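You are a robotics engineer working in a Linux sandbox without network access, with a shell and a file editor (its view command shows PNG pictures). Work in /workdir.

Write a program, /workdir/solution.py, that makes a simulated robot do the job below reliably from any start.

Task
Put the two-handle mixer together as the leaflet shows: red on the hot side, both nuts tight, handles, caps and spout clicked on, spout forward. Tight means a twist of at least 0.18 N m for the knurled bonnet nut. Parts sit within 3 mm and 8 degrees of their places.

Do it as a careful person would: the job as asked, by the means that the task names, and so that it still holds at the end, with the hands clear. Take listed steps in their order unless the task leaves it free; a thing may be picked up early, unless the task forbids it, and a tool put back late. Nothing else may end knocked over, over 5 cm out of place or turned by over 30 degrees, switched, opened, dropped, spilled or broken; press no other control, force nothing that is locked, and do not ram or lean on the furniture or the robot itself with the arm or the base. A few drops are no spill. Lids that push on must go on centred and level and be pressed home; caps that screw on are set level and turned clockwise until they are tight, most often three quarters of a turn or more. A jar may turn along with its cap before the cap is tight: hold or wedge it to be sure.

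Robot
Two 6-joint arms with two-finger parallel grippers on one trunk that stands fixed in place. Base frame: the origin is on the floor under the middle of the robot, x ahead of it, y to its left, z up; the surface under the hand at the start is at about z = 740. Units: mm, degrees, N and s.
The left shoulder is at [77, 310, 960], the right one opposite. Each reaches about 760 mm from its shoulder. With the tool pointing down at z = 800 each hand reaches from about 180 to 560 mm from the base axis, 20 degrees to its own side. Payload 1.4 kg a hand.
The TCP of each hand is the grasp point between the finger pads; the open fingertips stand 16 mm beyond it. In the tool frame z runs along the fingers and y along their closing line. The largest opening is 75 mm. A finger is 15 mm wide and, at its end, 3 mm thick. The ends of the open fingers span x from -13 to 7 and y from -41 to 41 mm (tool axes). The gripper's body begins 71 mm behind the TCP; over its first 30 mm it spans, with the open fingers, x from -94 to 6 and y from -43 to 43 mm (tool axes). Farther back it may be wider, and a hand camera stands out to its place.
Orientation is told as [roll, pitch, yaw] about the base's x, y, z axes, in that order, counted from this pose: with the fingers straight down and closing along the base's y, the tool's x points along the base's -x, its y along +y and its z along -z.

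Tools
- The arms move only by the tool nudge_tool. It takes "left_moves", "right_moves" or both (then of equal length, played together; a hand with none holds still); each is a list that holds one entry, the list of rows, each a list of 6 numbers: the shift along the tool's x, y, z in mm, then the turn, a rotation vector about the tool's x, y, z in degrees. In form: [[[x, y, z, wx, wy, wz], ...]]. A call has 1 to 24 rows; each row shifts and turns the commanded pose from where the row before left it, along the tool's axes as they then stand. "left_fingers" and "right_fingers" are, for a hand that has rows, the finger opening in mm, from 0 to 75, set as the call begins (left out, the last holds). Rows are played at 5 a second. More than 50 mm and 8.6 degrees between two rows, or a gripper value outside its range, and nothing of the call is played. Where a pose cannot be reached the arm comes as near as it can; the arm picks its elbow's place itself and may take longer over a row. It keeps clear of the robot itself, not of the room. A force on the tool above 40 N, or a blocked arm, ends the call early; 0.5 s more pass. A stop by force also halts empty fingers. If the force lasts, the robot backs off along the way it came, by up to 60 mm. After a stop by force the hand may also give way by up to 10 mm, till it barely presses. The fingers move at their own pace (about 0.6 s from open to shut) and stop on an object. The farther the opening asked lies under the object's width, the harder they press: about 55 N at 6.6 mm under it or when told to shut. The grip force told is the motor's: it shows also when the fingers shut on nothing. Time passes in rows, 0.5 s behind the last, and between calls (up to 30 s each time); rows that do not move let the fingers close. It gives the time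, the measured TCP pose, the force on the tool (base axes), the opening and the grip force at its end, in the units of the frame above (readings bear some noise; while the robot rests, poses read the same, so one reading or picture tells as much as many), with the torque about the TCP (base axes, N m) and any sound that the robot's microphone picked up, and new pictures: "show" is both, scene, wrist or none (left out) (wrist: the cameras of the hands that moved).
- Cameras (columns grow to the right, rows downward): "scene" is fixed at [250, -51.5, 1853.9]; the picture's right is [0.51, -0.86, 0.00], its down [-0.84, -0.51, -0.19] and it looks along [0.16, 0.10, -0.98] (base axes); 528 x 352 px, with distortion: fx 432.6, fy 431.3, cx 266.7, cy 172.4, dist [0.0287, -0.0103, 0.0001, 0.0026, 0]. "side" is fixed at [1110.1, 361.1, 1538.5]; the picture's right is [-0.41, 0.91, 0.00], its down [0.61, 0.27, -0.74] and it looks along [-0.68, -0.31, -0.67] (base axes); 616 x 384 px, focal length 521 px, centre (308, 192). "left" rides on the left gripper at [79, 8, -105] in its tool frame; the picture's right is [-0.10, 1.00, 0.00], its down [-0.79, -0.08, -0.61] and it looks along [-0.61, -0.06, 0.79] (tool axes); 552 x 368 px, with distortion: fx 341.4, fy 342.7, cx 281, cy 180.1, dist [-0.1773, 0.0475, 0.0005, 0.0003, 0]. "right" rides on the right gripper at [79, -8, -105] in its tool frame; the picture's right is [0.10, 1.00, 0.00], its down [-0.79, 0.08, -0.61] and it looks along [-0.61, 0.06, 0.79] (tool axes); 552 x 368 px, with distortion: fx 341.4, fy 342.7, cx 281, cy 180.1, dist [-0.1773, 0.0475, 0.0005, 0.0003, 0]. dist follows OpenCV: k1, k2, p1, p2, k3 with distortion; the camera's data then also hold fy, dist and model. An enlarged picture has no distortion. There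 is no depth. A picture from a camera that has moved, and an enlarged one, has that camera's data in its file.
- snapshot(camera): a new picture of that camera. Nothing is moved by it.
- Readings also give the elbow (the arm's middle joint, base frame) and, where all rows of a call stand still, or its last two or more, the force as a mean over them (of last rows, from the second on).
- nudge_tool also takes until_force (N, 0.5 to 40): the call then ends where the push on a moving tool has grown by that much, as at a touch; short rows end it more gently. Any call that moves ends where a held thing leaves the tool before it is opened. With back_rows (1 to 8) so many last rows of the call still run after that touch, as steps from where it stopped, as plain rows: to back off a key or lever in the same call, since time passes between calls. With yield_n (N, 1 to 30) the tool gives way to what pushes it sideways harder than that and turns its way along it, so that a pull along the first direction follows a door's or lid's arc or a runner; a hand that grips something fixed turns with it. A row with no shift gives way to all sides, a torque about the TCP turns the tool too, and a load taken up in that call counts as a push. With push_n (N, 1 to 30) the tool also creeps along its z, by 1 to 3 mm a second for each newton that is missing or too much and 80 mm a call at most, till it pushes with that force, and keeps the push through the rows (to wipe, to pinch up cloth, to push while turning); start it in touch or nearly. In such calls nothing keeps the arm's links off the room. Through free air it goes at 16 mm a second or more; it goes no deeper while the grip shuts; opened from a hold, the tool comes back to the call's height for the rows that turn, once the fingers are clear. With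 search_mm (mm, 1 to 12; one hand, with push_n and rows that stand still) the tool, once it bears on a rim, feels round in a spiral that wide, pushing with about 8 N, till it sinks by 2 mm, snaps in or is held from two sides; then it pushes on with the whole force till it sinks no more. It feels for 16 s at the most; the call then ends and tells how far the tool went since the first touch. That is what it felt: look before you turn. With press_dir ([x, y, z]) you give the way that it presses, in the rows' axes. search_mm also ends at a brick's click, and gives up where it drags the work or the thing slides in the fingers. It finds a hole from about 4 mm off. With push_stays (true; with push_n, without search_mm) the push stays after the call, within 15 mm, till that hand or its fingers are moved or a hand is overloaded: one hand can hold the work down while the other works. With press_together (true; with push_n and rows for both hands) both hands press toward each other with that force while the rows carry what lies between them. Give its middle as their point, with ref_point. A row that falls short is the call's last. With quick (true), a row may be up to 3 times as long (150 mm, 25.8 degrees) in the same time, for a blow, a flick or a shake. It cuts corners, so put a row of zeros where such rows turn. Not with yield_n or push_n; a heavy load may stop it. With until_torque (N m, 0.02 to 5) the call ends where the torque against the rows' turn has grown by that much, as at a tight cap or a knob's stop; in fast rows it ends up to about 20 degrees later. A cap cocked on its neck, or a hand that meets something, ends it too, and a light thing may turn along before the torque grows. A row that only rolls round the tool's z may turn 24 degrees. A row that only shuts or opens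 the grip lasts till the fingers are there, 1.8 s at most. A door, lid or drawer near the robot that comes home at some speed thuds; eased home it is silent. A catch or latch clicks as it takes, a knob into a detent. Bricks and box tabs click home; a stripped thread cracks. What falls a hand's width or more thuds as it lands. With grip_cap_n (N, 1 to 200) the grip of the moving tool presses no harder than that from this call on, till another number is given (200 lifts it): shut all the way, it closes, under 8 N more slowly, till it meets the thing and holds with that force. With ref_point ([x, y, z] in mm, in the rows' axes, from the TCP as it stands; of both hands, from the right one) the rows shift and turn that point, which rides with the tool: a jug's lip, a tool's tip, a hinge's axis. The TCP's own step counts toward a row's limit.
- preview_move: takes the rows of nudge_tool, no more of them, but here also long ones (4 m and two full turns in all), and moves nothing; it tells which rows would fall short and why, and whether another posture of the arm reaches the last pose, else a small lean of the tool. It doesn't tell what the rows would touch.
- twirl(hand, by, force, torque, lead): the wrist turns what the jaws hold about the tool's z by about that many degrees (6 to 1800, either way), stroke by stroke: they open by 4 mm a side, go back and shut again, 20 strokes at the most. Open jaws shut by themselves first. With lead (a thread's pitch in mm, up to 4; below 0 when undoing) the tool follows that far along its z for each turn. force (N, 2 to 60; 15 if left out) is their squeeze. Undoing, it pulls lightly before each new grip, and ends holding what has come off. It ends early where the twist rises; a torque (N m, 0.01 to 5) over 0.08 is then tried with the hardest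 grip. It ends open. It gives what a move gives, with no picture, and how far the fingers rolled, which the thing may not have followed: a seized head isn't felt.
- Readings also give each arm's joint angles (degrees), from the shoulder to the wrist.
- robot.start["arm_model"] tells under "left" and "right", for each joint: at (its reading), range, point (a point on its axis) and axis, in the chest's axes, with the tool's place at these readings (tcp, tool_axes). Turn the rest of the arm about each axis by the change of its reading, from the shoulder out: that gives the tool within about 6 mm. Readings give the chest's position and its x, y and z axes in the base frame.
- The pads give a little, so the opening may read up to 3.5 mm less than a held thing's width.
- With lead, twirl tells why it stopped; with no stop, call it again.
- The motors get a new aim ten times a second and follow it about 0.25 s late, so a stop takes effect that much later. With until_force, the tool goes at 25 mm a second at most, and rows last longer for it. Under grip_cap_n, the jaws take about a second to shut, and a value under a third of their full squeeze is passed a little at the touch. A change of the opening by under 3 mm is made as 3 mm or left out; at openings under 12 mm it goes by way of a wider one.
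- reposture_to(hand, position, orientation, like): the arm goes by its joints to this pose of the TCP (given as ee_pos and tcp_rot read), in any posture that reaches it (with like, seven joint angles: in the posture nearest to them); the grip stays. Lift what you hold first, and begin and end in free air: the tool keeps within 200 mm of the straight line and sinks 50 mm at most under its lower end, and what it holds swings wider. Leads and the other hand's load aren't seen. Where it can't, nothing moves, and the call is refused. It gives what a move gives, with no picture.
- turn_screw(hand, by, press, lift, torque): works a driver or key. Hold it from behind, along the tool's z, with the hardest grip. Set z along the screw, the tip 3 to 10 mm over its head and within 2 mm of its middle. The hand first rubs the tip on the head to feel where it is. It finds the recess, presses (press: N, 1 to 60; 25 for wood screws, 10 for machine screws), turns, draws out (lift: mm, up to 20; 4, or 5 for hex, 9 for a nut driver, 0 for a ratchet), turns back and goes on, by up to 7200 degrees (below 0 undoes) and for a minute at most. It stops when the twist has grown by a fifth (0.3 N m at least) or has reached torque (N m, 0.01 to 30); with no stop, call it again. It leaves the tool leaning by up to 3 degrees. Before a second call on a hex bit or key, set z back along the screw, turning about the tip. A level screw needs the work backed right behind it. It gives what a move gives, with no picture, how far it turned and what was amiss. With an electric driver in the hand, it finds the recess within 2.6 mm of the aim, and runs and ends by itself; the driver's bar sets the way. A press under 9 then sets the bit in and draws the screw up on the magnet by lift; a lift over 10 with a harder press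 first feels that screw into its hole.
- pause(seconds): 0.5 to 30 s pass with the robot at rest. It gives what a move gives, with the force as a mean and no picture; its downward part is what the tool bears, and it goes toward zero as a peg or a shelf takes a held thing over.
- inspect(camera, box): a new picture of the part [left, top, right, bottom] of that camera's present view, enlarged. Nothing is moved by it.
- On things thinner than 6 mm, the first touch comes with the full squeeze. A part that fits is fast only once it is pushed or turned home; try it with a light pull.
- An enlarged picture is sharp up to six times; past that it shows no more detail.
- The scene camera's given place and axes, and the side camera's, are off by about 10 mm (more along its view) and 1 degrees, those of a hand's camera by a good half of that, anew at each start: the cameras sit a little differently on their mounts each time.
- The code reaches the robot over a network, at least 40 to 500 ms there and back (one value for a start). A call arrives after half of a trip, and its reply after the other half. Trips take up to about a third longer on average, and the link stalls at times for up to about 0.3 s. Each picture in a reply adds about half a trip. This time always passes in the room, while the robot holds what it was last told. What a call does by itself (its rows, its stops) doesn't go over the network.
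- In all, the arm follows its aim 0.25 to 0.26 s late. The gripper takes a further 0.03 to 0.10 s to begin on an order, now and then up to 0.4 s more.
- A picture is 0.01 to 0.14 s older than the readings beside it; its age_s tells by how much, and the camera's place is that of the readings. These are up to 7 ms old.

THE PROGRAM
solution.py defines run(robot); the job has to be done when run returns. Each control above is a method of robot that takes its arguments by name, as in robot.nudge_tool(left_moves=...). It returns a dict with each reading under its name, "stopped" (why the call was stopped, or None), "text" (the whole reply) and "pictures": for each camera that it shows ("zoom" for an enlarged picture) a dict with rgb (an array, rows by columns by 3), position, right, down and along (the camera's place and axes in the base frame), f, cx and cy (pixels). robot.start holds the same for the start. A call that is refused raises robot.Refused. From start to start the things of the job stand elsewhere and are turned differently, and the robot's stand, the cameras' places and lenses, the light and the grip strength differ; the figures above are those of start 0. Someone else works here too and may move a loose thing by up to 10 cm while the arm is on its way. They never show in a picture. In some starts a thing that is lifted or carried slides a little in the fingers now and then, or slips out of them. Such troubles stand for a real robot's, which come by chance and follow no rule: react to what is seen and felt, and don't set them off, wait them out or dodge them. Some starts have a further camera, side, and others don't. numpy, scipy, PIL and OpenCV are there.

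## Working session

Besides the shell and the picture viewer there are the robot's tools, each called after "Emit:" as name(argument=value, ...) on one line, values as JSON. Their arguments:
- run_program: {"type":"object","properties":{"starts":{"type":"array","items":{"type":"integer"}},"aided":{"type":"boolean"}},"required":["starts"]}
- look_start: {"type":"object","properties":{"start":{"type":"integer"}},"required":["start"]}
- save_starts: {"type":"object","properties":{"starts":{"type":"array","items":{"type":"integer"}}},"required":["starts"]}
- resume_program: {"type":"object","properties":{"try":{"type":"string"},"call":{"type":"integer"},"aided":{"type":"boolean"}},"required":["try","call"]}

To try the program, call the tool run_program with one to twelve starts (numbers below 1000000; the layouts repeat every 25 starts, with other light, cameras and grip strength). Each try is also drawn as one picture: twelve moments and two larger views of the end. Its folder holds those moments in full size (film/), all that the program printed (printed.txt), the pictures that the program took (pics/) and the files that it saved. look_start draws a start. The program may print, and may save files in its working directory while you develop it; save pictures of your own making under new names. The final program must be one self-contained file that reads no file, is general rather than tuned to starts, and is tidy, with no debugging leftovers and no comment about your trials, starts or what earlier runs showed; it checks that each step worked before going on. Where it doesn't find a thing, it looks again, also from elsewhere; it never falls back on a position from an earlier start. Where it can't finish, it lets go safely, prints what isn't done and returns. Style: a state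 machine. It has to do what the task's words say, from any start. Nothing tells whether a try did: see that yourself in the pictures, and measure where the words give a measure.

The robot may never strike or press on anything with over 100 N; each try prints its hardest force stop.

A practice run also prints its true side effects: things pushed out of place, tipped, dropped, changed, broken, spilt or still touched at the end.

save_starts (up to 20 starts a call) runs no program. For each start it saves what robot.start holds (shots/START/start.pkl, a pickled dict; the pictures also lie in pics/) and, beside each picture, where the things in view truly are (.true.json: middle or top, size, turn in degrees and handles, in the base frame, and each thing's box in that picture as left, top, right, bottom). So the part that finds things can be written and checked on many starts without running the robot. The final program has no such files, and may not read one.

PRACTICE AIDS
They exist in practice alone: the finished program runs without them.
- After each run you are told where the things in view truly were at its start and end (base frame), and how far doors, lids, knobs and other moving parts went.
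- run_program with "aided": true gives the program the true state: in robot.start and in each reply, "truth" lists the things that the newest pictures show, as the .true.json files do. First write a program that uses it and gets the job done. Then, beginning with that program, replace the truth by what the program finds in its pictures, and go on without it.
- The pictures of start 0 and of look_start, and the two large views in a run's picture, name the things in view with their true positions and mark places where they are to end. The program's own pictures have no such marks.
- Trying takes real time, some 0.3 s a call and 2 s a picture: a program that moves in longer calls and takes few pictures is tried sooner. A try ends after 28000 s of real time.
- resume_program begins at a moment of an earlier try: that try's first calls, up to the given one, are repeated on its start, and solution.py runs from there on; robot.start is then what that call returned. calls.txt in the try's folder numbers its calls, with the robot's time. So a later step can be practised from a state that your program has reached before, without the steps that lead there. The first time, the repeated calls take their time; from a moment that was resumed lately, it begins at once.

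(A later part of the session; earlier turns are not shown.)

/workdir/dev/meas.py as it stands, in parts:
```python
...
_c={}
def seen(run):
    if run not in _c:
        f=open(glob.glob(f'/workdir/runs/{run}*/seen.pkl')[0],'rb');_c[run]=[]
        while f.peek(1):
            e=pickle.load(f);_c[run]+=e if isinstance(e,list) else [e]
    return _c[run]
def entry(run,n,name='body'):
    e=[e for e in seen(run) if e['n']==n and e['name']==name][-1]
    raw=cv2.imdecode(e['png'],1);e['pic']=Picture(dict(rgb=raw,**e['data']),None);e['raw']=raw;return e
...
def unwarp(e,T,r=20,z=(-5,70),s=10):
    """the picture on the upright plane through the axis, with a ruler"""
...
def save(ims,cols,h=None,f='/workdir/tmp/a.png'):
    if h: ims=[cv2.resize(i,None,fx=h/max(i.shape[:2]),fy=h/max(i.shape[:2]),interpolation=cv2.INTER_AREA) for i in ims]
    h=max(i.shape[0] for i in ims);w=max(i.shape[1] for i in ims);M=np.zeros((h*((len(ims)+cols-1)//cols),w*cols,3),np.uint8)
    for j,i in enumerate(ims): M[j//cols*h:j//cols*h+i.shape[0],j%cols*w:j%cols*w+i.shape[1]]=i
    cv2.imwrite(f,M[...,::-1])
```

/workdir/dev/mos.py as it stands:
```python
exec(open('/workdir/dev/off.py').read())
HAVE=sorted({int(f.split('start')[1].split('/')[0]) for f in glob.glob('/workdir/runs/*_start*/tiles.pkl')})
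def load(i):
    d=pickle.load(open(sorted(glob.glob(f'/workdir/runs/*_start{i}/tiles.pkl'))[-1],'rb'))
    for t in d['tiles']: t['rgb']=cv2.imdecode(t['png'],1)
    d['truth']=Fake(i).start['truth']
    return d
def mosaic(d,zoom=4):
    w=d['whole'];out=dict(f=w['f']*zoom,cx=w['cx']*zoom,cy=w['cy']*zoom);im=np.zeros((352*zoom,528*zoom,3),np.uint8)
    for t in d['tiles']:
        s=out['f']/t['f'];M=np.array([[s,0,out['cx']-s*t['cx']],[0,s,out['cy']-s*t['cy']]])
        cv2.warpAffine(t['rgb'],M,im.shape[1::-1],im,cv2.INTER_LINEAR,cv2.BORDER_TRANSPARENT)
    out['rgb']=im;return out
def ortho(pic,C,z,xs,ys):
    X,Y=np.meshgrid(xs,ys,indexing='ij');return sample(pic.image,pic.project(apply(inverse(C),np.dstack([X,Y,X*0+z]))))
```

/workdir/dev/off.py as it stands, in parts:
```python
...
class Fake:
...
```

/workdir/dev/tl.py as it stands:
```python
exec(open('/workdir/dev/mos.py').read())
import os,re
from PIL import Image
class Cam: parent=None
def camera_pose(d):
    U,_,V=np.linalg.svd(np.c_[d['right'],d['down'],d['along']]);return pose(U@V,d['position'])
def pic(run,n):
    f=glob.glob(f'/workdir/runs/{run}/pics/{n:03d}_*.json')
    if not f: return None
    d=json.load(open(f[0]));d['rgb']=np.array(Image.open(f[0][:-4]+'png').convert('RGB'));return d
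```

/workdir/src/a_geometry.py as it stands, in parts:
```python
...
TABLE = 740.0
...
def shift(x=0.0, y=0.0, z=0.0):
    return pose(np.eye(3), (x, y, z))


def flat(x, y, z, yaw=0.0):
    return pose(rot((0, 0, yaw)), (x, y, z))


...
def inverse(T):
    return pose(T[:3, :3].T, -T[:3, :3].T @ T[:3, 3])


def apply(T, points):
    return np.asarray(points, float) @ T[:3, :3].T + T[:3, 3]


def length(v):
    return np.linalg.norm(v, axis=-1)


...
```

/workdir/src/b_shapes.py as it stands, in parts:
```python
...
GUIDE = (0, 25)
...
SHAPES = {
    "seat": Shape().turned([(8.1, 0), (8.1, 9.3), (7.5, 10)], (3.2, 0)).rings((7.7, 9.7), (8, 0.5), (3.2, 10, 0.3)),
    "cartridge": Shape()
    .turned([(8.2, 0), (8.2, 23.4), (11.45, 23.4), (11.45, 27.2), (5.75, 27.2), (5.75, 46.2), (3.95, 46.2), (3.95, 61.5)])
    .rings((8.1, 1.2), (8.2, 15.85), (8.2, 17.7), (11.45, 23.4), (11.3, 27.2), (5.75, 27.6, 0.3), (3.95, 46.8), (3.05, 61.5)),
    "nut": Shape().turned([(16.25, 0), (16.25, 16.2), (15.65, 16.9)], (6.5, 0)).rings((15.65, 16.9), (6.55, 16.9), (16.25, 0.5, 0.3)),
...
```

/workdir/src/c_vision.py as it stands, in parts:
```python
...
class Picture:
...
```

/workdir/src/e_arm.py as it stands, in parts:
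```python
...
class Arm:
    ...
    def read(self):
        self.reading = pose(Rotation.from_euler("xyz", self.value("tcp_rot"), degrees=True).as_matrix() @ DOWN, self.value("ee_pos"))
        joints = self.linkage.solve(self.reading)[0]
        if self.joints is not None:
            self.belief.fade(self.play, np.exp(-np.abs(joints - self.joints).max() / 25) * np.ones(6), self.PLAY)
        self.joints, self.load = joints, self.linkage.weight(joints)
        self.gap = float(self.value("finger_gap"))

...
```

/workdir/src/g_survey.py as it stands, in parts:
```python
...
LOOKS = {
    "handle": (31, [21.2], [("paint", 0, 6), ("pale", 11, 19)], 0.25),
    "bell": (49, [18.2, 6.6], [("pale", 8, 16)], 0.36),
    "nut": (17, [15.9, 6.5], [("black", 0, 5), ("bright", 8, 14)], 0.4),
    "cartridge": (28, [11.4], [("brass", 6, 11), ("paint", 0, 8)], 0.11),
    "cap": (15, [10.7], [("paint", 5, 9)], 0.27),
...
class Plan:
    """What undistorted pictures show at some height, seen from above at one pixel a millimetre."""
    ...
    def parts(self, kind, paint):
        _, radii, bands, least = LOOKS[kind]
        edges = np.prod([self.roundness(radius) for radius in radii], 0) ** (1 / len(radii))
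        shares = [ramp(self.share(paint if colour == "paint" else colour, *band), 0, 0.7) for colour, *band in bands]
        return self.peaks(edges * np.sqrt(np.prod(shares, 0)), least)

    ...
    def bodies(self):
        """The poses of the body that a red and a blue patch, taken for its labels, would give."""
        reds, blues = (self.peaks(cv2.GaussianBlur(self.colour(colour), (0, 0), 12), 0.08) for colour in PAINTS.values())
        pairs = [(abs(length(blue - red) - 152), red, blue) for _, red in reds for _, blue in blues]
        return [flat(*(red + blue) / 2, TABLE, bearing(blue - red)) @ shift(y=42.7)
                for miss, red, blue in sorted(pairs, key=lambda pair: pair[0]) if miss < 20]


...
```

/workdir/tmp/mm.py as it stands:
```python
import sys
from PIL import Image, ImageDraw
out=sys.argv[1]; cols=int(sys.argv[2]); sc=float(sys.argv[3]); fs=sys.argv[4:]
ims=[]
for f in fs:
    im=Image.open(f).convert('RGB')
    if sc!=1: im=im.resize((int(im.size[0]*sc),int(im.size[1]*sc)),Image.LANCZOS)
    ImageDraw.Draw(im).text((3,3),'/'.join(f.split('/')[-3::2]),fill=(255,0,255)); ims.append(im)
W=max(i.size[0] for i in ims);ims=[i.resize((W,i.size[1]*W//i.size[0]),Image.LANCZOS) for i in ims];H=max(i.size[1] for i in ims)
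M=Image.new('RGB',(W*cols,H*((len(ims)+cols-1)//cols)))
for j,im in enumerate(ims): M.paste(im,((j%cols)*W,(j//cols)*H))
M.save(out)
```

```bash
cd /workdir; cat >> dev/tl.py <<'E'
def tiles_of(run,which=0):
    L=open(f'/workdir/runs/{run}/log.txt').read().split('\n')
    idx=[i for i,l in enumerate(L) if '== SURVEY' in l];i=idx[which];n0=int(L[i].split()[0])
    n1=int(next(l for l in L[i:] if 'see sz body' in l).split()[0])
    return [d for d in (pic(run,n) for n in range(n0+1,n1)) if d]
def sets():
    for i in HAVE:
        d=load(i);yield i,d['tiles'],camera_pose(d['whole'])
    for r in sorted(glob.glob('/workdir/runs/03[3-9]_*')):
        r=r.split('/')[-1];t=tiles_of(r);yield int(r.split('start')[1])%25,t,camera_pose(t[0])
E
cat > dev/surv2.py <<'E'
exec(open('/workdir/dev/tl.py').read())
from collections import defaultdict
conf=defaultdict(list)
for i,tiles,C in sets():
    c=Cam();c.T=C;pics=[Picture(t,c) for t in tiles];truth=Fake(i).start['truth']
    body=[t for t in truth if t['name']=='faucet body'][0];B=flat(*body['centre'][:2],TABLE,body['yaw'])
    bs=Plan(pics,37.6).bodies();off=bs[0][:2,3]-B[:2,3]
    for kind in LOOKS:
        p=Plan(pics,LOOKS[kind][0]+2);old=LOOKS[kind];LOOKS[kind]=old[:3]+(0.02,)
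        for paint,words in ((('red',('hot','red')),('blue',('cold','blue'))) if 'paint' in str(LOOKS[kind]) else ((None,('',)),)):
            pk=[(s,x) for s,x in p.parts(kind,paint) if (np.abs(apply(inverse(B),[*(x-off),0])[:2])>(125,55)).any()]
            used=set()
            for t in truth:
                k2=next((k for k in SHAPES if k in t['name']),None)
                if not k2: continue
                near=[(s,j) for j,(s,x) in enumerate(pk) if length(x-off-t['centre'][:2])<18];used|={j for s,j in near}
                same=k2==kind and any(w in t['name'] for w in words)
                if near or same: conf[kind,k2 if same or k2!=kind else 'othercolour'].append(max(near,default=(0,))[0])
            conf[kind,'else'].append(max([s for j,(s,x) in enumerate(pk) if j not in used],default=0))
        LOOKS[kind]=old
for (a,b),v in sorted(conf.items()): print(f'{a:10s} on {b:12s} n={len(v):3d} min {min(v):.2f} med {np.median(v):.2f} max {max(v):.2f}', '<<<' if a==b else '')
E
python3 dev/surv2.py
```

```text
bell       on bell         n= 52 min 0.48 med 0.61 max 0.69 <<<
bell       on else         n= 26 min 0.00 med 0.22 max 0.27 
bell       on handle       n= 52 min 0.24 med 0.29 max 0.34 
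bell       on nut          n=  2 min 0.31 med 0.31 max 0.32 
cap        on bell         n=  5 min 0.03 med 0.03 max 0.05 
cap        on cap          n= 52 min 0.00 med 0.64 max 0.80 <<<
cap        on cartridge    n= 52 min 0.12 med 0.17 max 0.23 
cap        on else         n= 52 min 0.00 med 0.05 max 0.18 
cap        on handle       n= 52 min 0.18 med 0.22 max 0.28 
cap        on seat         n=  8 min 0.05 med 0.09 max 0.26 
cartridge  on cap          n= 31 min 0.03 med 0.06 max 0.15 
cartridge  on cartridge    n= 52 min 0.20 med 0.29 max 0.41 <<<
cartridge  on else         n= 52 min 0.00 med 0.00 max 0.06 
handle     on bell         n=  9 min 0.02 med 0.03 max 0.11 
handle     on cap          n= 49 min 0.02 med 0.06 max 0.15 
handle     on cartridge    n= 21 min 0.02 med 0.04 max 0.09 
handle     on else         n= 52 min 0.00 med 0.10 max 0.15 
handle     on handle       n= 52 min 0.39 med 0.57 max 0.67 <<<
nut        on bell         n= 33 min 0.06 med 0.17 max 0.22 
nut        on cartridge    n=  2 min 0.11 med 0.12 max 0.13 
nut        on else         n= 26 min 0.00 med 0.13 max 0.23 
nut        on nut          n= 52 min 0.53 med 0.64 max 0.70 <<<
nut        on seat         n= 50 min 0.24 med 0.34 max 0.41 
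seat       on bell         n= 35 min 0.21 med 0.27 max 0.31 
seat       on cartridge    n=  2 min 0.22 med 0.23 max 0.23 
seat       on else         n= 26 min 0.00 med 0.22 max 0.33 
seat       on handle       n=  1 min 0.26 med 0.26 max 0.26 
seat       on nut          n= 44 min 0.21 med 0.23 max 0.26 
seat       on rod          n=  6 min 0.24 med 0.27 max 0.35 
seat       on seat         n= 52 min 0.00 med 0.55 max 0.59 <<<
```

```bash
cd /workdir; sed -i "s/                if near or same: conf/                if same and max(near,default=(0,))[0]<0.7*dict(handle=.57,bell=.61,nut=.64,cartridge=.29,cap=.64,seat=.55)[kind]: print(i,t['name'],t['centre'],near,off.round(),[(round(s,2),x) for s,x in p.parts(kind,paint)[:3]],B[:2,3])\n                if near or same: conf/" dev/surv2.py; python3 dev/surv2.py | grep -v " on "
```

```text
5 cold cartridge [600.0, -265.0, 775.0] [(np.float32(0.19942072), 0)] [-24.  11.] [(np.float32(0.2), array([ 578, -251])), (np.float32(0.07), array([ 370, -113])), (np.float32(0.05), array([ 359, -107]))] [521.  -7.]
8 cold index cap [464.0, -235.0, 752.0] [(np.float32(0.40489167), 0)] [11. -3.] [(np.float32(0.4), array([ 478, -239])), (np.float32(0.34), array([516, -70])), (np.float32(0.32), array([519, -91]))] [532.  11.]
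10 hot cartridge [606.0, 278.0, 775.0] [(np.float32(0.19736795), 0)] [-8. -7.] [(np.float32(0.2), array([601, 269]))] [527.  17.]
17 blue banded handle [525.0, -240.0, 759.0] [(np.float32(0.39757642), 0)] [  9. -12.] [(np.float32(0.4), array([ 538, -259])), (np.float32(0.16), array([476, -26])), (np.float32(0.12), array([709, -71]))] [500.  67.]
20 hot index cap [370.0, 236.0, 748.0] [(np.float32(0.4046193), 0)] [-0. 10.] [(np.float32(0.4), array([371, 246])), (np.float32(0.23), array([ 511, -140])), (np.float32(0.22), array([ 500, -151]))] [521. -73.]
16 hot index cap [417.0, 304.0, 748.0] [] [-28.  -9.] [(np.float32(0.22), array([576, -38])), (np.float32(0.21), array([486,  43])), (np.float32(0.2), array([563, -47]))] [ 553. -110.]
20 blue banded handle [525.0, -390.0, 759.0] [(np.float32(0.3968702), 0)] [ 0. 11.] [(np.float32(0.4), array([ 521, -380])), (np.float32(0.23), array([602, -34])), (np.float32(0.14), array([ 463, -229]))] [521. -73.]
20 hot index cap [370.0, 236.0, 748.0] [(np.float32(0.39128897), 0)] [ 0. 11.] [(np.float32(0.39), array([369, 241])), (np.float32(0.23), array([ 500, -151])), (np.float32(0.22), array([ 511, -140]))] [521. -73.]
20 rubber seat [445.0, -430.0, 749.0] [] [ 0. 11.] [(np.float32(0.56), array([376, 112])), (np.float32(0.22), array([535, -56])), (np.float32(0.22), array([ 535, -302]))] [521. -73.]
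6 hot index cap [344.0, 414.0, 748.0] [(np.float32(0.3808397), 0)] [16.  8.] [(np.float32(0.38), array([360, 427])), (np.float32(0.24), array([509, 247])), (np.float32(0.22), array([594, -70]))] [553.  19.]
14 blue banded handle [525.0, -290.0, 759.0] [(np.float32(0.39346427), 0)] [  5. -10.] [(np.float32(0.39), array([ 530, -310])), (np.float32(0.11), array([ 706, -125])), (np.float32(0.11), array([ 514, -287]))] [541.  12.]
2 red banded handle [496.0, 196.0, 759.0] [(np.float32(0.397861), 0)] [-20.   0.] [(np.float32(0.4), array([477, 202])), (np.float32(0.14), array([707, -62])), (np.float32(0.11), array([463, 103]))] [515.  19.]
7 rubber seat [445.0, -430.0, 749.0] [] [-10. -14.] [(np.float32(0.59), array([415, 124])), (np.float32(0.34), array([ 524, -108])), (np.float32(0.24), array([ 524, -332]))] [519. -95.]
```

```bash
cd /workdir/runs; python3 ../tmp/mm.py ../tmp/a.png 2 0.75 $(ls 033_start16/p*.jpg | head -1) $(ls 033_start20/p*.jpg | head -1) $(ls 034_start7/p*.jpg | head -2); grep "  body \[" 033_start16/log.txt 033_start20/log.txt 034_start7/log.txt | grep -o "missing.*\|^[^ ]*" | paste - - | head -20
```

```text
033_start16/log.txt:11	missing []
033_start16/log.txt:32	missing []
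033_start16/log.txt:94	missing []
033_start16/log.txt:122	missing []
033_start16/log.txt:136	missing []
033_start16/log.txt:195	missing []
033_start16/log.txt:264	missing []
033_start20/log.txt:17	missing []
033_start20/log.txt:45	missing []
033_start20/log.txt:123	missing []
033_start20/log.txt:173	missing []
033_start20/log.txt:192	missing []
033_start20/log.txt:258	missing []
033_start20/log.txt:318	missing []
034_start7/log.txt:17	missing ['hot cap', 'cold cap']
034_start7/log.txt:44	missing ['hot cap', 'cold cap']
034_start7/log.txt:106	missing ['hot cap', 'cold cap']
034_start7/log.txt:154	missing ['hot cap', 'cold cap']
034_start7/log.txt:173	missing ['hot cap', 'cold cap']
034_start7/log.txt:221	missing ['cold cap']
```

View /workdir/tmp/a.png

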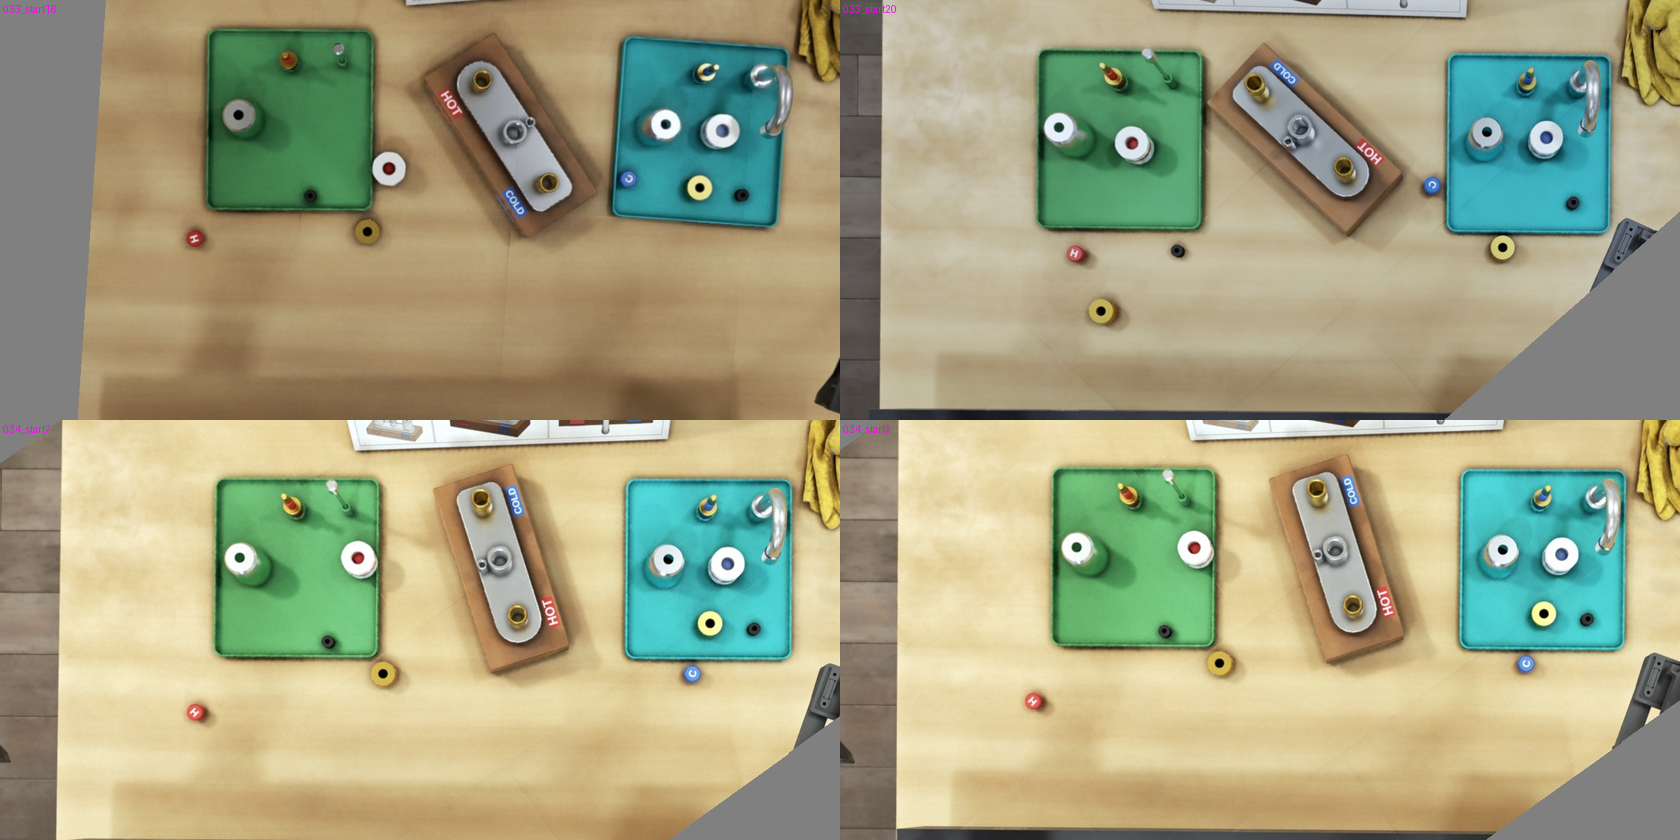

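```bash
cd /workdir; cat dev/meas.py | head -60; cat dev/dimfit.py | head -70; for s in 1 11 22; do awk '/== OFFER \[.rod/{c++} c>=1' runs/034_start$s/log.txt | grep -E "rod|lower|settle" | cut -c1-150 | head -32; done
```

```text
# measuring tools on the SEEN records of runs
import pickle,glob,sys,time
exec(''.join(open(f).read() for f in sorted(glob.glob('/workdir/src/*.py'))))
np.set_printoptions(precision=2,suppress=True,linewidth=200)
_c={}
def seen(run):
    if run not in _c:
        f=open(glob.glob(f'/workdir/runs/{run}*/seen.pkl')[0],'rb');_c[run]=[]
        while f.peek(1):
            e=pickle.load(f);_c[run]+=e if isinstance(e,list) else [e]
    return _c[run]
def entry(run,n,name='body'):
    e=[e for e in seen(run) if e['n']==n and e['name']==name][-1]
    raw=cv2.imdecode(e['png'],1);e['pic']=Picture(dict(rgb=raw,**e['data']),None);e['raw']=raw;return e
def hough(pic,T,rs,zs,half):
    """edge strength along rings (r,z); half: 1 front, -1 back"""
    eye=inverse(T)[:3,3];a=math.atan2(eye[1],eye[0])+np.radians(np.linspace(-65,65,40))+(0 if half>0 else np.pi)
    gx,gy=(cv2.Sobel(pic.image,cv2.CV_32F,*o,scale=1/8) for o in ((1,0),(0,1)));out=np.zeros((len(zs),len(rs)))
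    for i,z in enumerate(zs):
        P=np.stack([rs[:,None]*np.cos(a),rs[:,None]*np.sin(a),np.full((len(rs),len(a)),z)],-1);u=pic.project(apply(T,P))
        d=unit(np.gradient(u,axis=1));g=length(sample(gx,u)*-d[...,1:]+sample(gy,u)*d[...,:1]);out[i]=np.sqrt(g).mean(1)**2
    return out
def unwarp(e,T,r=20,z=(-5,70),s=10):
    """the picture on the upright plane through the axis, with a ruler"""
    eye=inverse(T)[:3,3];d=unit(np.cross(UP,eye));X,Z=np.meshgrid(np.arange(-r,r,1/s),np.arange(z[1],z[0],-1/s))
    u=e['pic'].project(apply(T,X[...,None]*d+Z[...,None]*UP)).astype(np.float32);im=cv2.remap(e['raw'],u[...,0],u[...,1],cv2.INTER_CUBIC)
    im=(255*(im/255.)**.7).astype(np.uint8)
    for h in range(z[0]+1,z[1]):
        y=int((z[1]-h)*s);cv2.line(im,(0,y),(14 if h%5==0 else 6,y),(255,0,255))
        if h%5==0:
            cv2.putText(im,str(h),(16,y+4),0,.4,(255,0,255));im[y,40::10]=(255,255,0)
    for x in range(-r,r,5): im[::10,int((x+r)*s)]=(255,255,0)
    return im
def draw(e,items,sc=1.5,crop=None):
    im=cv2.resize(e['raw'],None,fx=sc,fy=sc,interpolation=cv2.INTER_CUBIC);im=(255*(im/255.)**.75).astype(np.uint8);U=[]
    for shape,T,bl in items:
        for u in (Outline(e['pic'],shape,T,bl).pixels+.5)*sc-.5: cv2.circle(im,tuple(int(v) for v in u*16),13,(255,0,255),-1,cv2.LINE_AA,4);U.append(u)
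    if crop and U:
        U=np.array(U);lo=np.maximum(U.min(0)-crop,0).astype(int);hi=(U.max(0)+crop).astype(int);im=im[lo[1]:hi[1],lo[0]:hi[0]]
    return im[::-1,::-1]
def save(ims,cols,h=None,f='/workdir/tmp/a.png'):
    if h: ims=[cv2.resize(i,None,fx=h/max(i.shape[:2]),fy=h/max(i.shape[:2]),interpolation=cv2.INTER_AREA) for i in ims]
    h=max(i.shape[0] for i in ims);w=max(i.shape[1] for i in ims);M=np.zeros((h*((len(ims)+cols-1)//cols),w*cols,3),np.uint8)
    for j,i in enumerate(ims): M[j//cols*h:j//cols*h+i.shape[0],j%cols*w:j%cols*w+i.shape[1]]=i
    cv2.imwrite(f,M[...,::-1])
exec(open('/workdir/dev/meas.py').read())
def blockers_of(e):
    back=inverse(e['cam']);out=[]
    for n,T in e['others'].items():
        if n!=e['name'] and length(T[:3,3]-(e['cam']@e['T'])[:3,3])<200:
            k=n.split()[-1]
            out.append((SHAPES[k] if k in SHAPES else BODY if k=='body' else TR[k],back@T))
    out.append((finger_shape(e['gap']),inverse(e['mount'])))
    if e.get('hand') is not None: out.append((finger_shape(e['hand'][1]),back@e['hand'][0]))
    return out
BODY=body_shape();TR={c:tray_shape(c) for c in SOCKETS}
def group(run,name,ns,fixed=False):
    es=[entry(run,n,name) for n in ns]
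    if len(es)>1: es[1]['hand']=(es[0]['cam']@inverse(es[0]['mount']),es[0]['gap'])
    return dict(es=es,W=es[-1]['cam']@es[-1]['T'],c=[np.zeros(6) for e in es])
def dimfit(make,d,groups,free=None,show=True):
    d=dict(d);free=free or list(d);d0=dict(d)
    for R in (4,3,2,2,1.5):
        s=make(d);M=[]
        for g in groups:
            for j,e in enumerate(g['es']):
                T=inverse(e['cam'])@g['W']@twist(g['c'][j]);eye=inverse(T)[:3,3];P,t,tr=s.contour(eye);pic=e['pic']
                ok=pic.shows(apply(T,P),R+3)&(tr>0)&~s.hides(P,eye)
                for o,B in blockers_of(e): ok&=~o.hides(apply(inverse(B)@T,P),inverse(B)[:3,3],-.6)
                i=np.nonzero(ok)[0];u=pic.project(apply(T,P[i]));w=unit(pic.project(apply(T,P[i]+.1*t[i]))-u);n=np.c_[-w[:,1],w[:,0]]
                k=np.arange(-R-1,R+1.1,.5);v=sample(pic.image,u[:,None]+n[:,None]*k[:,None]);ch=length(v[:,2:]-v[:,:-2]);l,m,r=ch[:,:-2],ch[:,1:-1],ch[:,2:]
                off=k[2:-2]+.25*(l-r)/np.minimum(l-2*m+r,-1e-3);st=((m>=l)&(m>r))*m*np.exp(-off**2/(2*(R*.6)**2));b=st.argmax(1);a=np.arange(len(i));good=st[a,b]>4
                M.append((g,j,e,i[good],(u+n*off[a,b][:,None])[good],n[good],len(P)))
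        nd=len(free);idx={id(g):nd+6*k for k,g in enumerate(groups)};nv=nd+6*len(groups)+6*len(M)
        def res(s,m,W,c):
            g,j,e,i,u,n,N=m;T=inverse(e['cam'])@W@twist(c);P=s.contour(inverse(T)[:3,3])[0]
            if len(P)!=N: return None
            return ((e['pic'].project(apply(T,P[i]))-u)*n).sum(1)
        S=[(make({**d,k:d[k]+.003}),make({**d,k:d[k]-.003})) for k in free];Js=[];rs=[];lam=np.r_[np.full(nd,1/1.5**2),np.full(6*len(groups),1e-2),np.tile(1/np.array([.15,.15,.15,.15,.15,.15])**2,len(M))];x0=np.zeros(nv);x0[:nd]=[d[k]-d0[k] for k in free]
        for q,m in enumerate(M):
            g,j=m[:2];r=res(s,m,g['W'],g['c'][j]);J=np.zeros((len(r),nv));o=nd+6*len(groups)+6*q;x0[o:o+6]=g['c'][j]
            for k,(p,mn) in enumerate(S):
                a=res(p,m,g['W'],g['c'][j]);J[:,k]=(a-r)/.003 if a is not None else (r-res(mn,m,g['W'],g['c'][j]))/.003
            for k in range(6):
                J[:,o+k]=(res(s,m,g['W'],g['c'][j]+.01*np.eye(6)[k])-r)/.01
                if len(g['es'])>1: J[:,idx[id(g)]+k]=J[:,o+k]
            if len(g['es'])==1: lam[o:o+3]=1/.4**2
            Js.append(J);rs.append(r)
        J=np.concatenate(Js);r=np.concatenate(rs);x=np.zeros(nv)
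        for it in range(8):
            w=.5/(1+((r+J@x)/(R*.3))**2);x=-np.linalg.solve(J.T@(J*w[:,None])+np.diag(lam),J.T@(w*r)+lam*x0)
        for k,n in enumerate(free): d[n]+=x[k]
        for g in groups: g['W']=g['W']@twist(x[idx[id(g)]:][:6])
        for q,m in enumerate(M): m[0]['c'][m[1]]=m[0]['c'][m[1]]+x[nd+6*len(groups)+6*q:][:6]
    print('med %.2f'%np.median(np.abs(r)),{k:round(float(v),2) for k,v in d.items()})
    for g in groups: print('   W',g['W'][:3,3],'was',(g['es'][-1]['cam']@g['es'][-1]['T'])[:3,3],'c',np.array(g['c'])[:,:3].ravel())
    s=make(d);return [draw(e,[(s,inverse(e['cam'])@g['W']@twist(g['c'][j]),blockers_of(e))],2.5,14) for g in groups[-1:] for j,e in enumerate(g['es'])]
def rings(s,d,names):
    for r,z in names: s.ring(d.get(r,r),d.get(z,z))
    return s
def cap(d): return rings(Shape().turned([(d['p0'],0),(d['p'],1.4),(d['p'],d['z1']),(d['r'],d['z1']),(d['r'],d['z2']),(d['rt'],d['h'])]),d,[('p0',0),('r','z1'),('r','z2'),('rt','h')])
def nut(d): return rings(Shape().turned([(d['r'],0),(d['r'],d['h']-.7),(d['rt'],d['h'])],(d['b'],0)),d,[('r',0),('rt','h'),('b','h')])
def bell(d): return rings(Shape().turned([(d['r0'],0),(d['r1'],d['z1']),(d['rt'],d['h'])],(d['b'],0)),d,[('r0',0),('r1','z1'),('rt','h'),('b','h')])
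def handle(d): return rings(Shape().turned([(d['hub'],0),(d['hub'],d['z0']),(d['r'],d['z0']),(d['r'],d['z1']),(d['rb'],d['z1']),(d['rb'],d['z2']),(d['r'],d['z2']),(d['r'],30),(d['rt'],d['h'])],(d['b'],d['zb'])),d,[('hub',0),('r','z0'),('rb','z1'),('r','z2'),('rt','h'),('bc','h'),('b','zc'),('b','zb')])
def cart(d): return rings(Shape().turned([(d['r0'],0),(d['r0'],d['z1']),(d['rf'],d['z1']),(d['rf'],d['z2']),(d['r1'],d['z2']),(d['r1'],d['z3']),(d['r2'],d['z3']),(d['r2'],d['h']-.8)]),d,[('rb',0),('r0','o1'),('r0','o2'),('rf','z1'),('rg','z2'),('r2','z4'),('rt','h')])
def seat(d): return rings(Shape().turned([(d['r'],0),(d['r'],9.3),(7.5,10)],(d['b'],0)),d,[('rt',9.7),('rb',0),('b',10)])
def spout(d):
    shape=Shape().turned([(d['rs'],0),(d['rs'],d['z1']),(d['rf'],d['z1']),(d['rf'],d['z2']),(d['rg'],d['z3']),(d['r'],d['z3']),(d['r'],d['zc'])])
    rings(shape,d,[('rb',0),('rs','o1'),('rs','o2'),('rs','o3'),('rs','o4'),('rf','z1'),('rf','z2'),('rg','z3')])
    frames=[shift(y=-d['R'],z=d['zc'])@twist((0,0,0,a,0,0))@shift(y=d['R']) for a in np.linspace(0,d['A'],13)]
    for a,b in zip(frames[:-1],frames[1:]): shape.tube(a[:3,3],b[:3,3],d['r'],d['r'],4)
    for a,b in zip(frames[:-2:2],frames[2::2]): shape.hull(np.r_[apply(a,circle(7.8,count=8)),apply(b,circle(7.8,count=8))])
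    end=frames[-1]@twist((0,d['ny'],0,d['na'],0,0))
    shape.tube(apply(end,(0,0,d['n0'])),apply(end,(0,0,d['n1'])),d['rn'],d['rn']).ring(d['rn'],d['n0'],frame=end).ring(d['rn'],d['n1'],frame=end)
    return shape.hull(apply(end,np.r_[circle(d['rn'],d['n0'],count=10),circle(d['rn'],d['n1'],count=10)]))
1078 == OFFER ['rod'] t=1426 real=1747 cpu=138
1082   see l rod ok 0.52/0.53 off [-1.1  0.6  0.3  0.1  0.6 -0. ] moved [-0.3  0.3  0.2 -0.2 -0.3  0. ] sur 7
1083   see rz rod ok 0.34/0.35 off [ 0.   4.  -0.9  1.1  0.  -0. ] moved [ 0.   3.  -0.7  1.   0.  -0. ] sur 11
1083 == INSERT ['rod'] t=1433 real=1759 cpu=139
1086   see l rod ok 0.44/0.46 off [-0.5 -0.1  0.   0.1  0.6  0.1] moved [-0.1 -0.   0.   0.   0.1  0.1] sur 2
1087   see rz rod ok 0.41/0.42 off [-0.1  0.7  0.2  0.2 -0.1  0. ] moved [ 0.   0.3 -0.   0.2 -0.  -0. ] sur 2
1089    settle 1 [ 0.   0.1 -0.7] [ 0.   0.   0.  -0.4 -0.1  0. ]
1090    lower 74.3 [ 1.1  2.1 75.5] [-0.3  0.3  0.6]
1091    lower 71.3 [ 0.4  0.  72.2] [-1.5  2.9  0.1]
1092    lower 68.3 [ 0.7 -0.1 71.1] [-2.7  2.8  2.9]
1093    lower 65.3 [ 1.4 -0.2 65.9] [0.2 0.1 1. ]
1094    lower 59.3 [ 0.3  0.  59.5] [-0.7  0.1  1.2]
1095    lower 53.3 [ 1.1 -0.2 54.9] [-0.2  0.2  0.5]
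1096    lower 50.3 [ 0.8 -0.5 51.8] [ 1.  -0.6  0.8]
1097    lower 47.3 [ 0.5 -0.3 51.6] [ 0.2 -0.3  2.8]
1098    lower 44.3 [ 0.5  0.4 51.6] [ 0.3 -0.1  3.8]
1099    lower 41.3 [ 0.4  1.7 51.5] [ 1.8 -3.4  6.2]
1099 == FASTEN ['rod'] t=1452 real=1788 cpu=140
1099 == CHECK ['rod'] t=1452 real=1788 cpu=140
1103   see lz rod ok 0.57 off [ 0.3 -0.5  2.8  1.8  0.1 -0. ] moved [ 0.1 -0.2  2.1  1.6  0.4  0. ] sur 3
1104   see rz rod ok 0.35/0.41 off [ 0.1 -0.  -3.8 -1.8  0.9  0.2] moved [ 0.   0.1 -3.4 -1.7  0.7 -0.3] sur 16
1104    INSPECT rod [ 0.14  0.02 -1.26 -0.17  1.13 -0.27]
1116 == OFFER ['rod'] t=1326 real=1706 cpu=143
1120   see l rod ok 0.56 off [-0.4  0.3  0.2  0.6  0.1 -0. ] moved [-0.1  0.2  0.2  0.4 -0.2 -0. ] sur 1
1121   see rz rod ok 0.34/0.37 off [-0.   2.3 -0.3  0.9  0.1 -0.1] moved [ 0.   1.7 -0.2  0.8  0.  -0. ] sur 3
1121 == INSERT ['rod'] t=1335 real=1719 cpu=145
1124   see l rod ok 0.57 off [-0.2 -0.   0.2  0.1  0.2  0. ] moved [-0.  -0.   0.1  0.1  0.  -0. ] sur 0
1125   see rz rod ok 0.29/0.41 off [ 0.  -1.6 -3.  -2.1  0.2  0. ] moved [ 0.  -1.6 -3.  -2.1  0.2 -0. ] sur 42
1134    settle 8 [-1.1  1.5  0.3] [-0.3 -0.9  0.2 -0.4 -1.2 -0.9]
1135    lower 75.3 [ 0.2 -0.6 78.6] [ 1.  -0.6  1.1]
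1136    lower 72.3 [ 0.5  0.2 77.6] [-0.4 -0.3  0.4]
1137    lower 69.3 [ 0.1  0.1 73.4] [-0.1  0.3 -0.2]
1138    lower 66.3 [ 0.1  0.1 71.4] [ 0.2 -0.9  0.6]
1139    lower 63.3 [ 0.6  2.3 71.1] [-0.2 -1.1  1.5]
1140    lower 60.3 [ 0.8  5.6 71.1] [ 1.1 -2.   3.1]
1143   see l rod ok 0.52/0.55 off [-0.5 -0.1  1.5 -0.6  0.4 -0.1] moved [-0.3 -0.1  1.2 -0.3  0.2  0.2] sur 11
1144   see rz rod ok 0.25/0.42 off [ 0.  -3.7 -0.6 -2.   0.2 -0. ] moved [-0.1 -1.9 -0.1 -1.1  0.  -0.5] sur 16
1152    settle 7 [-0.2 -0.2  0.3] [ 0.  -0.4  0.1 -0.9 -0.5 -0.4]
1153    lower 74.4 [ 0.2  1.7 76.3] [ 0.2 -1.   2.9]
1154    lower 71.4 [ 0.7  1.4 73.7] [0.1 1.  0.6]
1155    lower 68.4 [ 0.5  1.  70.4] [ 2.  -1.3  0.9]
1156    lower 65.4 [ 0.6 -0.1 67.4] [ 0.1 -0.7  1.1]
1157    lower 59.4 [ 0.6  0.4 62. ] [ 0.4 -1.1  0.8]
1158    lower 53.4 [ 0.8 -0.1 56.4] [ 1.  -0.6  0.2]
1159    lower 50.4 [ 0.7  0.2 53.4] [-0.3  1.1  1.4]
1160    lower 47.4 [ 0.5  0.1 50.9] [0.6 0.1 1. ]
1161    lower 44.4 [ 1.4  1.1 49.8] [0.5 0.6 2.3]
1162    lower 41.4 [ 1.2  5.7 49.7] [-3.1  2.9  2.1]
1163    lower 38.4 [ 0.6  6.1 49.6] [-0.5 -0.1  6.6]
1163 == FASTEN ['rod'] t=1376 real=1774 cpu=147
1163 == CHECK ['rod'] t=1376 real=1774 cpu=147
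1167   see l rod ok 0.54/0.55 off [ 1.4 -2.3  2.8  0.6 -0.8  0. ] moved [ 0.1 -0.2  2.5  0.9 -0.3  0. ] sur 6
1168   see rz rod ok 0.12/0.31 off [-0.  -0.4 -2.8 -0.6  5.3  0. ] moved [ 0.1 -0.5 -2.8 -0.6  5.2  0.1] sur 26
1168    INSPECT rod [ 0.25 -0.63 -0.36  0.36  4.88  0.16]
1147 == OFFER ['rod'] t=1512 real=1896 cpu=144
1151   see l rod ok 0.56 off [-0.1 -0.2 -0.2  0.2  0.1 -0. ] moved [-0.  -0.1 -0.2  0.3  0.   0. ] sur 0
1152   see rz rod ok 0.40/0.46 off [-0.   1.9 -0.6  0.6  0.  -0. ] moved [-0.   1.4 -0.3  0.5 -0.   0. ] sur 3
1152 == INSERT ['rod'] t=1520 real=1910 cpu=146
1155   see l rod ok 0.53/0.52 off [ 0.  -0.   0.1  0.1  0.   0. ] moved [ 0.  -0.   0.   0.1  0.   0. ] sur 0
1156   see rz rod ok 0.23/0.35 off [-0.   0.1  1.7  0.2 -0.  -0. ] moved [ 0.   0.   0.2  0.1 -0.  -0. ] sur 7
1159    settle 2 [0.4 0.  0.1] [ 0.   0.   0.  -0.3 -0.3  0. ]
1160    lower 75.1 [ 0.  -0.  75.8] [ 2.1 -1.9  0.2]
1161    lower 72.1 [-0.8  0.  74.3] [ 2.5 -4.2  1. ]
1162    lower 69.1 [-0.7 -0.2 71.9] [ 1.3 -0.9  0.9]
1163    lower 66.1 [-0.2 -0.9 68.3] [-4.   2.5 -0.2]
1164    lower 63.1 [-0.3 -0.6 66. ] [-0.5  0.5  1.4]
1165    lower 57.1 [-0.1 -0.9 60.2] [-0.8  0.6  0.9]
1166    lower 51.1 [ 0.9 -0.8 54. ] [ 5.7 -5.2  1. ]
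1167    lower 48.1 [ 1.1 -0.5 53.4] [0.3 0.7 5. ]
1168    lower 45.1 [-0.4 -0.2 53.4] [ 0.7 -0.6  5.2]
1169    lower 42.1 [ 0.6  0.1 53. ] [ 0.3 -1.2  7.1]
1169 == FASTEN ['rod'] t=1540 real=1943 cpu=147
1169 == CHECK ['rod'] t=1540 real=1943 cpu=147
1173   see lz rod ok 0.50/0.53 off [-0.1 -0.5  4.5  0.9 -0.2  0. ] moved [ 0.  -0.1  4.   0.8 -0.1  0. ] sur 3
1174   see rz rod NO 0.16/0.28 off [-0.2  0.4 -5.2 -1.1  3.4  0. ] moved [0. 0. 0. 0. 0. 0.] sur 1
1174    INSPECT rod [ 0.01 -0.1   3.95  0.84 -0.13  0.  ]
```

```bash
cd /workdir; python3 - <<'E'
exec(open('/workdir/dev/meas.py').read())
ims=[]
for run,ns in (('034_start1',(1086,1087,1103,1104)),('034_start11',(1124,1125,1167,1168)),('034_start22',(1155,1156,1173,1174))):
    for n in ns:
        e=entry(run+'/' if False else run,n,'rod') if run!='034_start1' else None
        if e is None:
            import glob as g
            f=open('/workdir/runs/034_start1/seen.pkl','rb');L=[]
            while f.peek(1): L.append(pickle.load(f))
            _c['x']=L;e=entry('x',n,'rod')
        ims.append(unwarp(e,e['T'],14,(-16,106),8))
save(ims,6,None)
E
sed -i "s#glob.glob(f'/workdir/runs/{run}\*/seen.pkl')\[0\]#sorted(glob.glob(f'/workdir/runs/{run}*/seen.pkl'),key=len)[0]#" dev/meas.py; python3 -c "
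from PIL import Image;im=Image.open('/workdir/tmp/a.png');print(im.size)"
```

```text
(1344, 1952)
```

View /workdir/tmp/a.png

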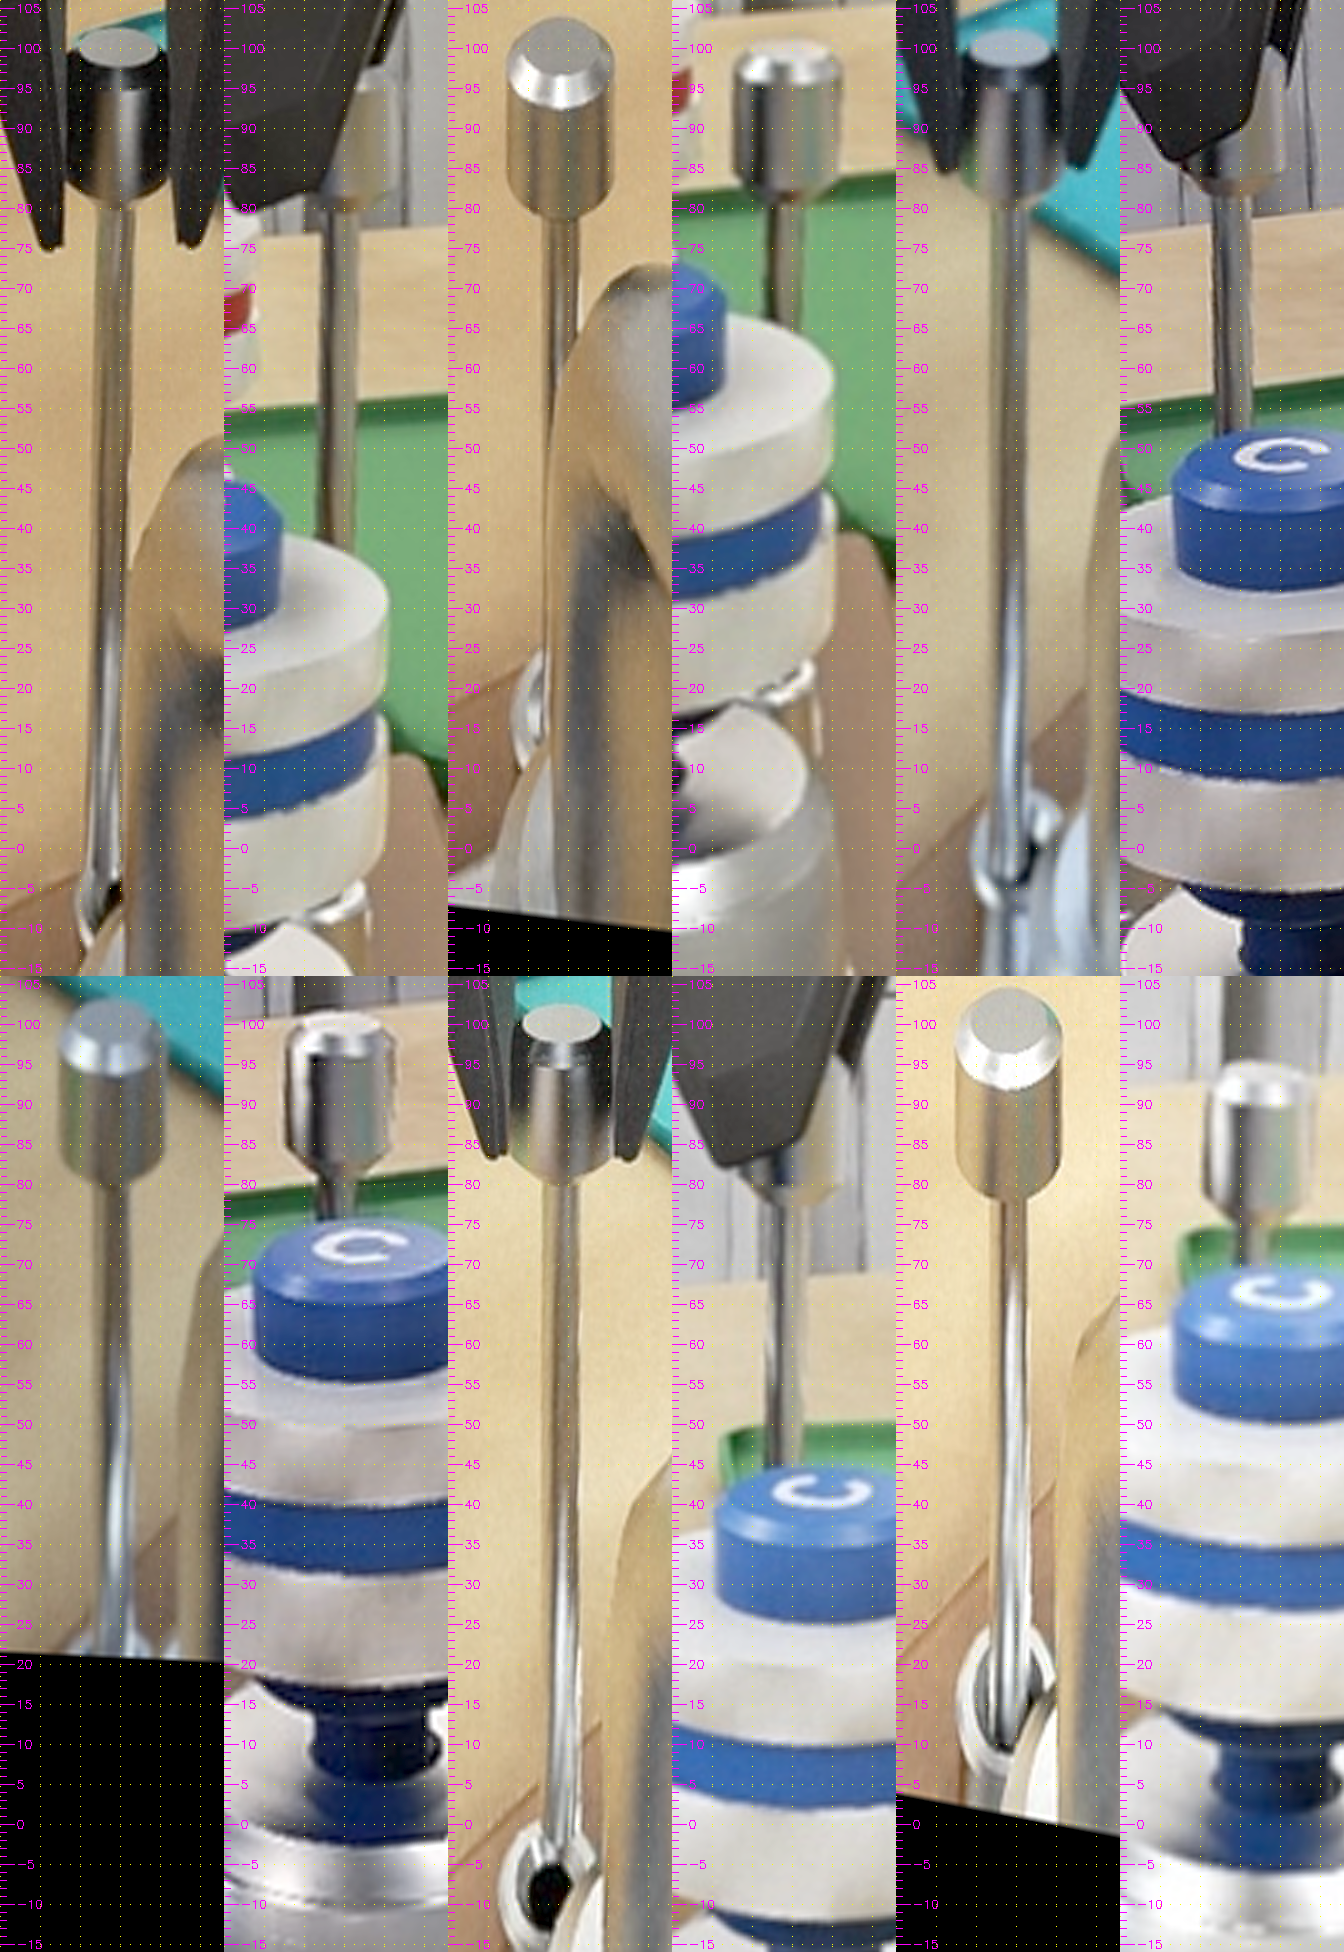

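```bash
cd /workdir; for s in 0 6 16 20; do awk '/== OFFER \[.rod/{c++} c>=1' runs/033_start$s/log.txt | grep -E "see .* rod" | cut -c1-60 | awk '{printf "%s:%s:%s ",$1,$3,$6}'; echo; done; python3 - <<'E'
exec(open('/workdir/dev/meas.py').read())
ims=[]
for run in ('033_start0','033_start6','033_start16','033_start20'):
    es=[e for e in seen(run) if e['name']=='body'][-3:]
    es=[e for e in seen(run) if e['name']=='body' and e['data']['f']>500 and e['gap'] and e['gap']>70]
    for e in (es[-4],es[-2],es[-1]) :
        e=entry(run,e['n']);ims.append(unwarp(e,e['T']@shift(*GUIDE),12,(46,96),12))
save(ims,6,None)
E
```

```text
243:l:0.53/0.53 244:rz:0.36/0.38 247:l:0.52/0.52 248:rz:0.32/0.40 262:l:0.48/0.35 263:rz:0.34/0.46 273:l:0.51/0.47 274:rz:0.31/0.45 287:l:0.48/0.42 288:rz:0.20/0.47 306:l:0.47/0.52 307:rz:0.29/0.37 
276:l:0.57 277:rz:0.42/0.50 280:l:0.59 281:rz:0.45/0.45 297:l:0.54/0.57 298:rz:0.20/0.47 314:l:0.51/0.60 315:rz:0.14/0.37 
212:l:0.55 213:rz:0.46/0.47 216:l:0.58 217:rz:0.50/0.50 234:l:0.55 235:rz:0.48/0.50 252:l:0.48/0.50 253:rz:0.29/0.43 
278:l:0.65 279:rz:0.45/0.45 282:l:0.56 283:rz:0.53/0.53 300:l:0.63 301:rz:0.27/0.46 
```

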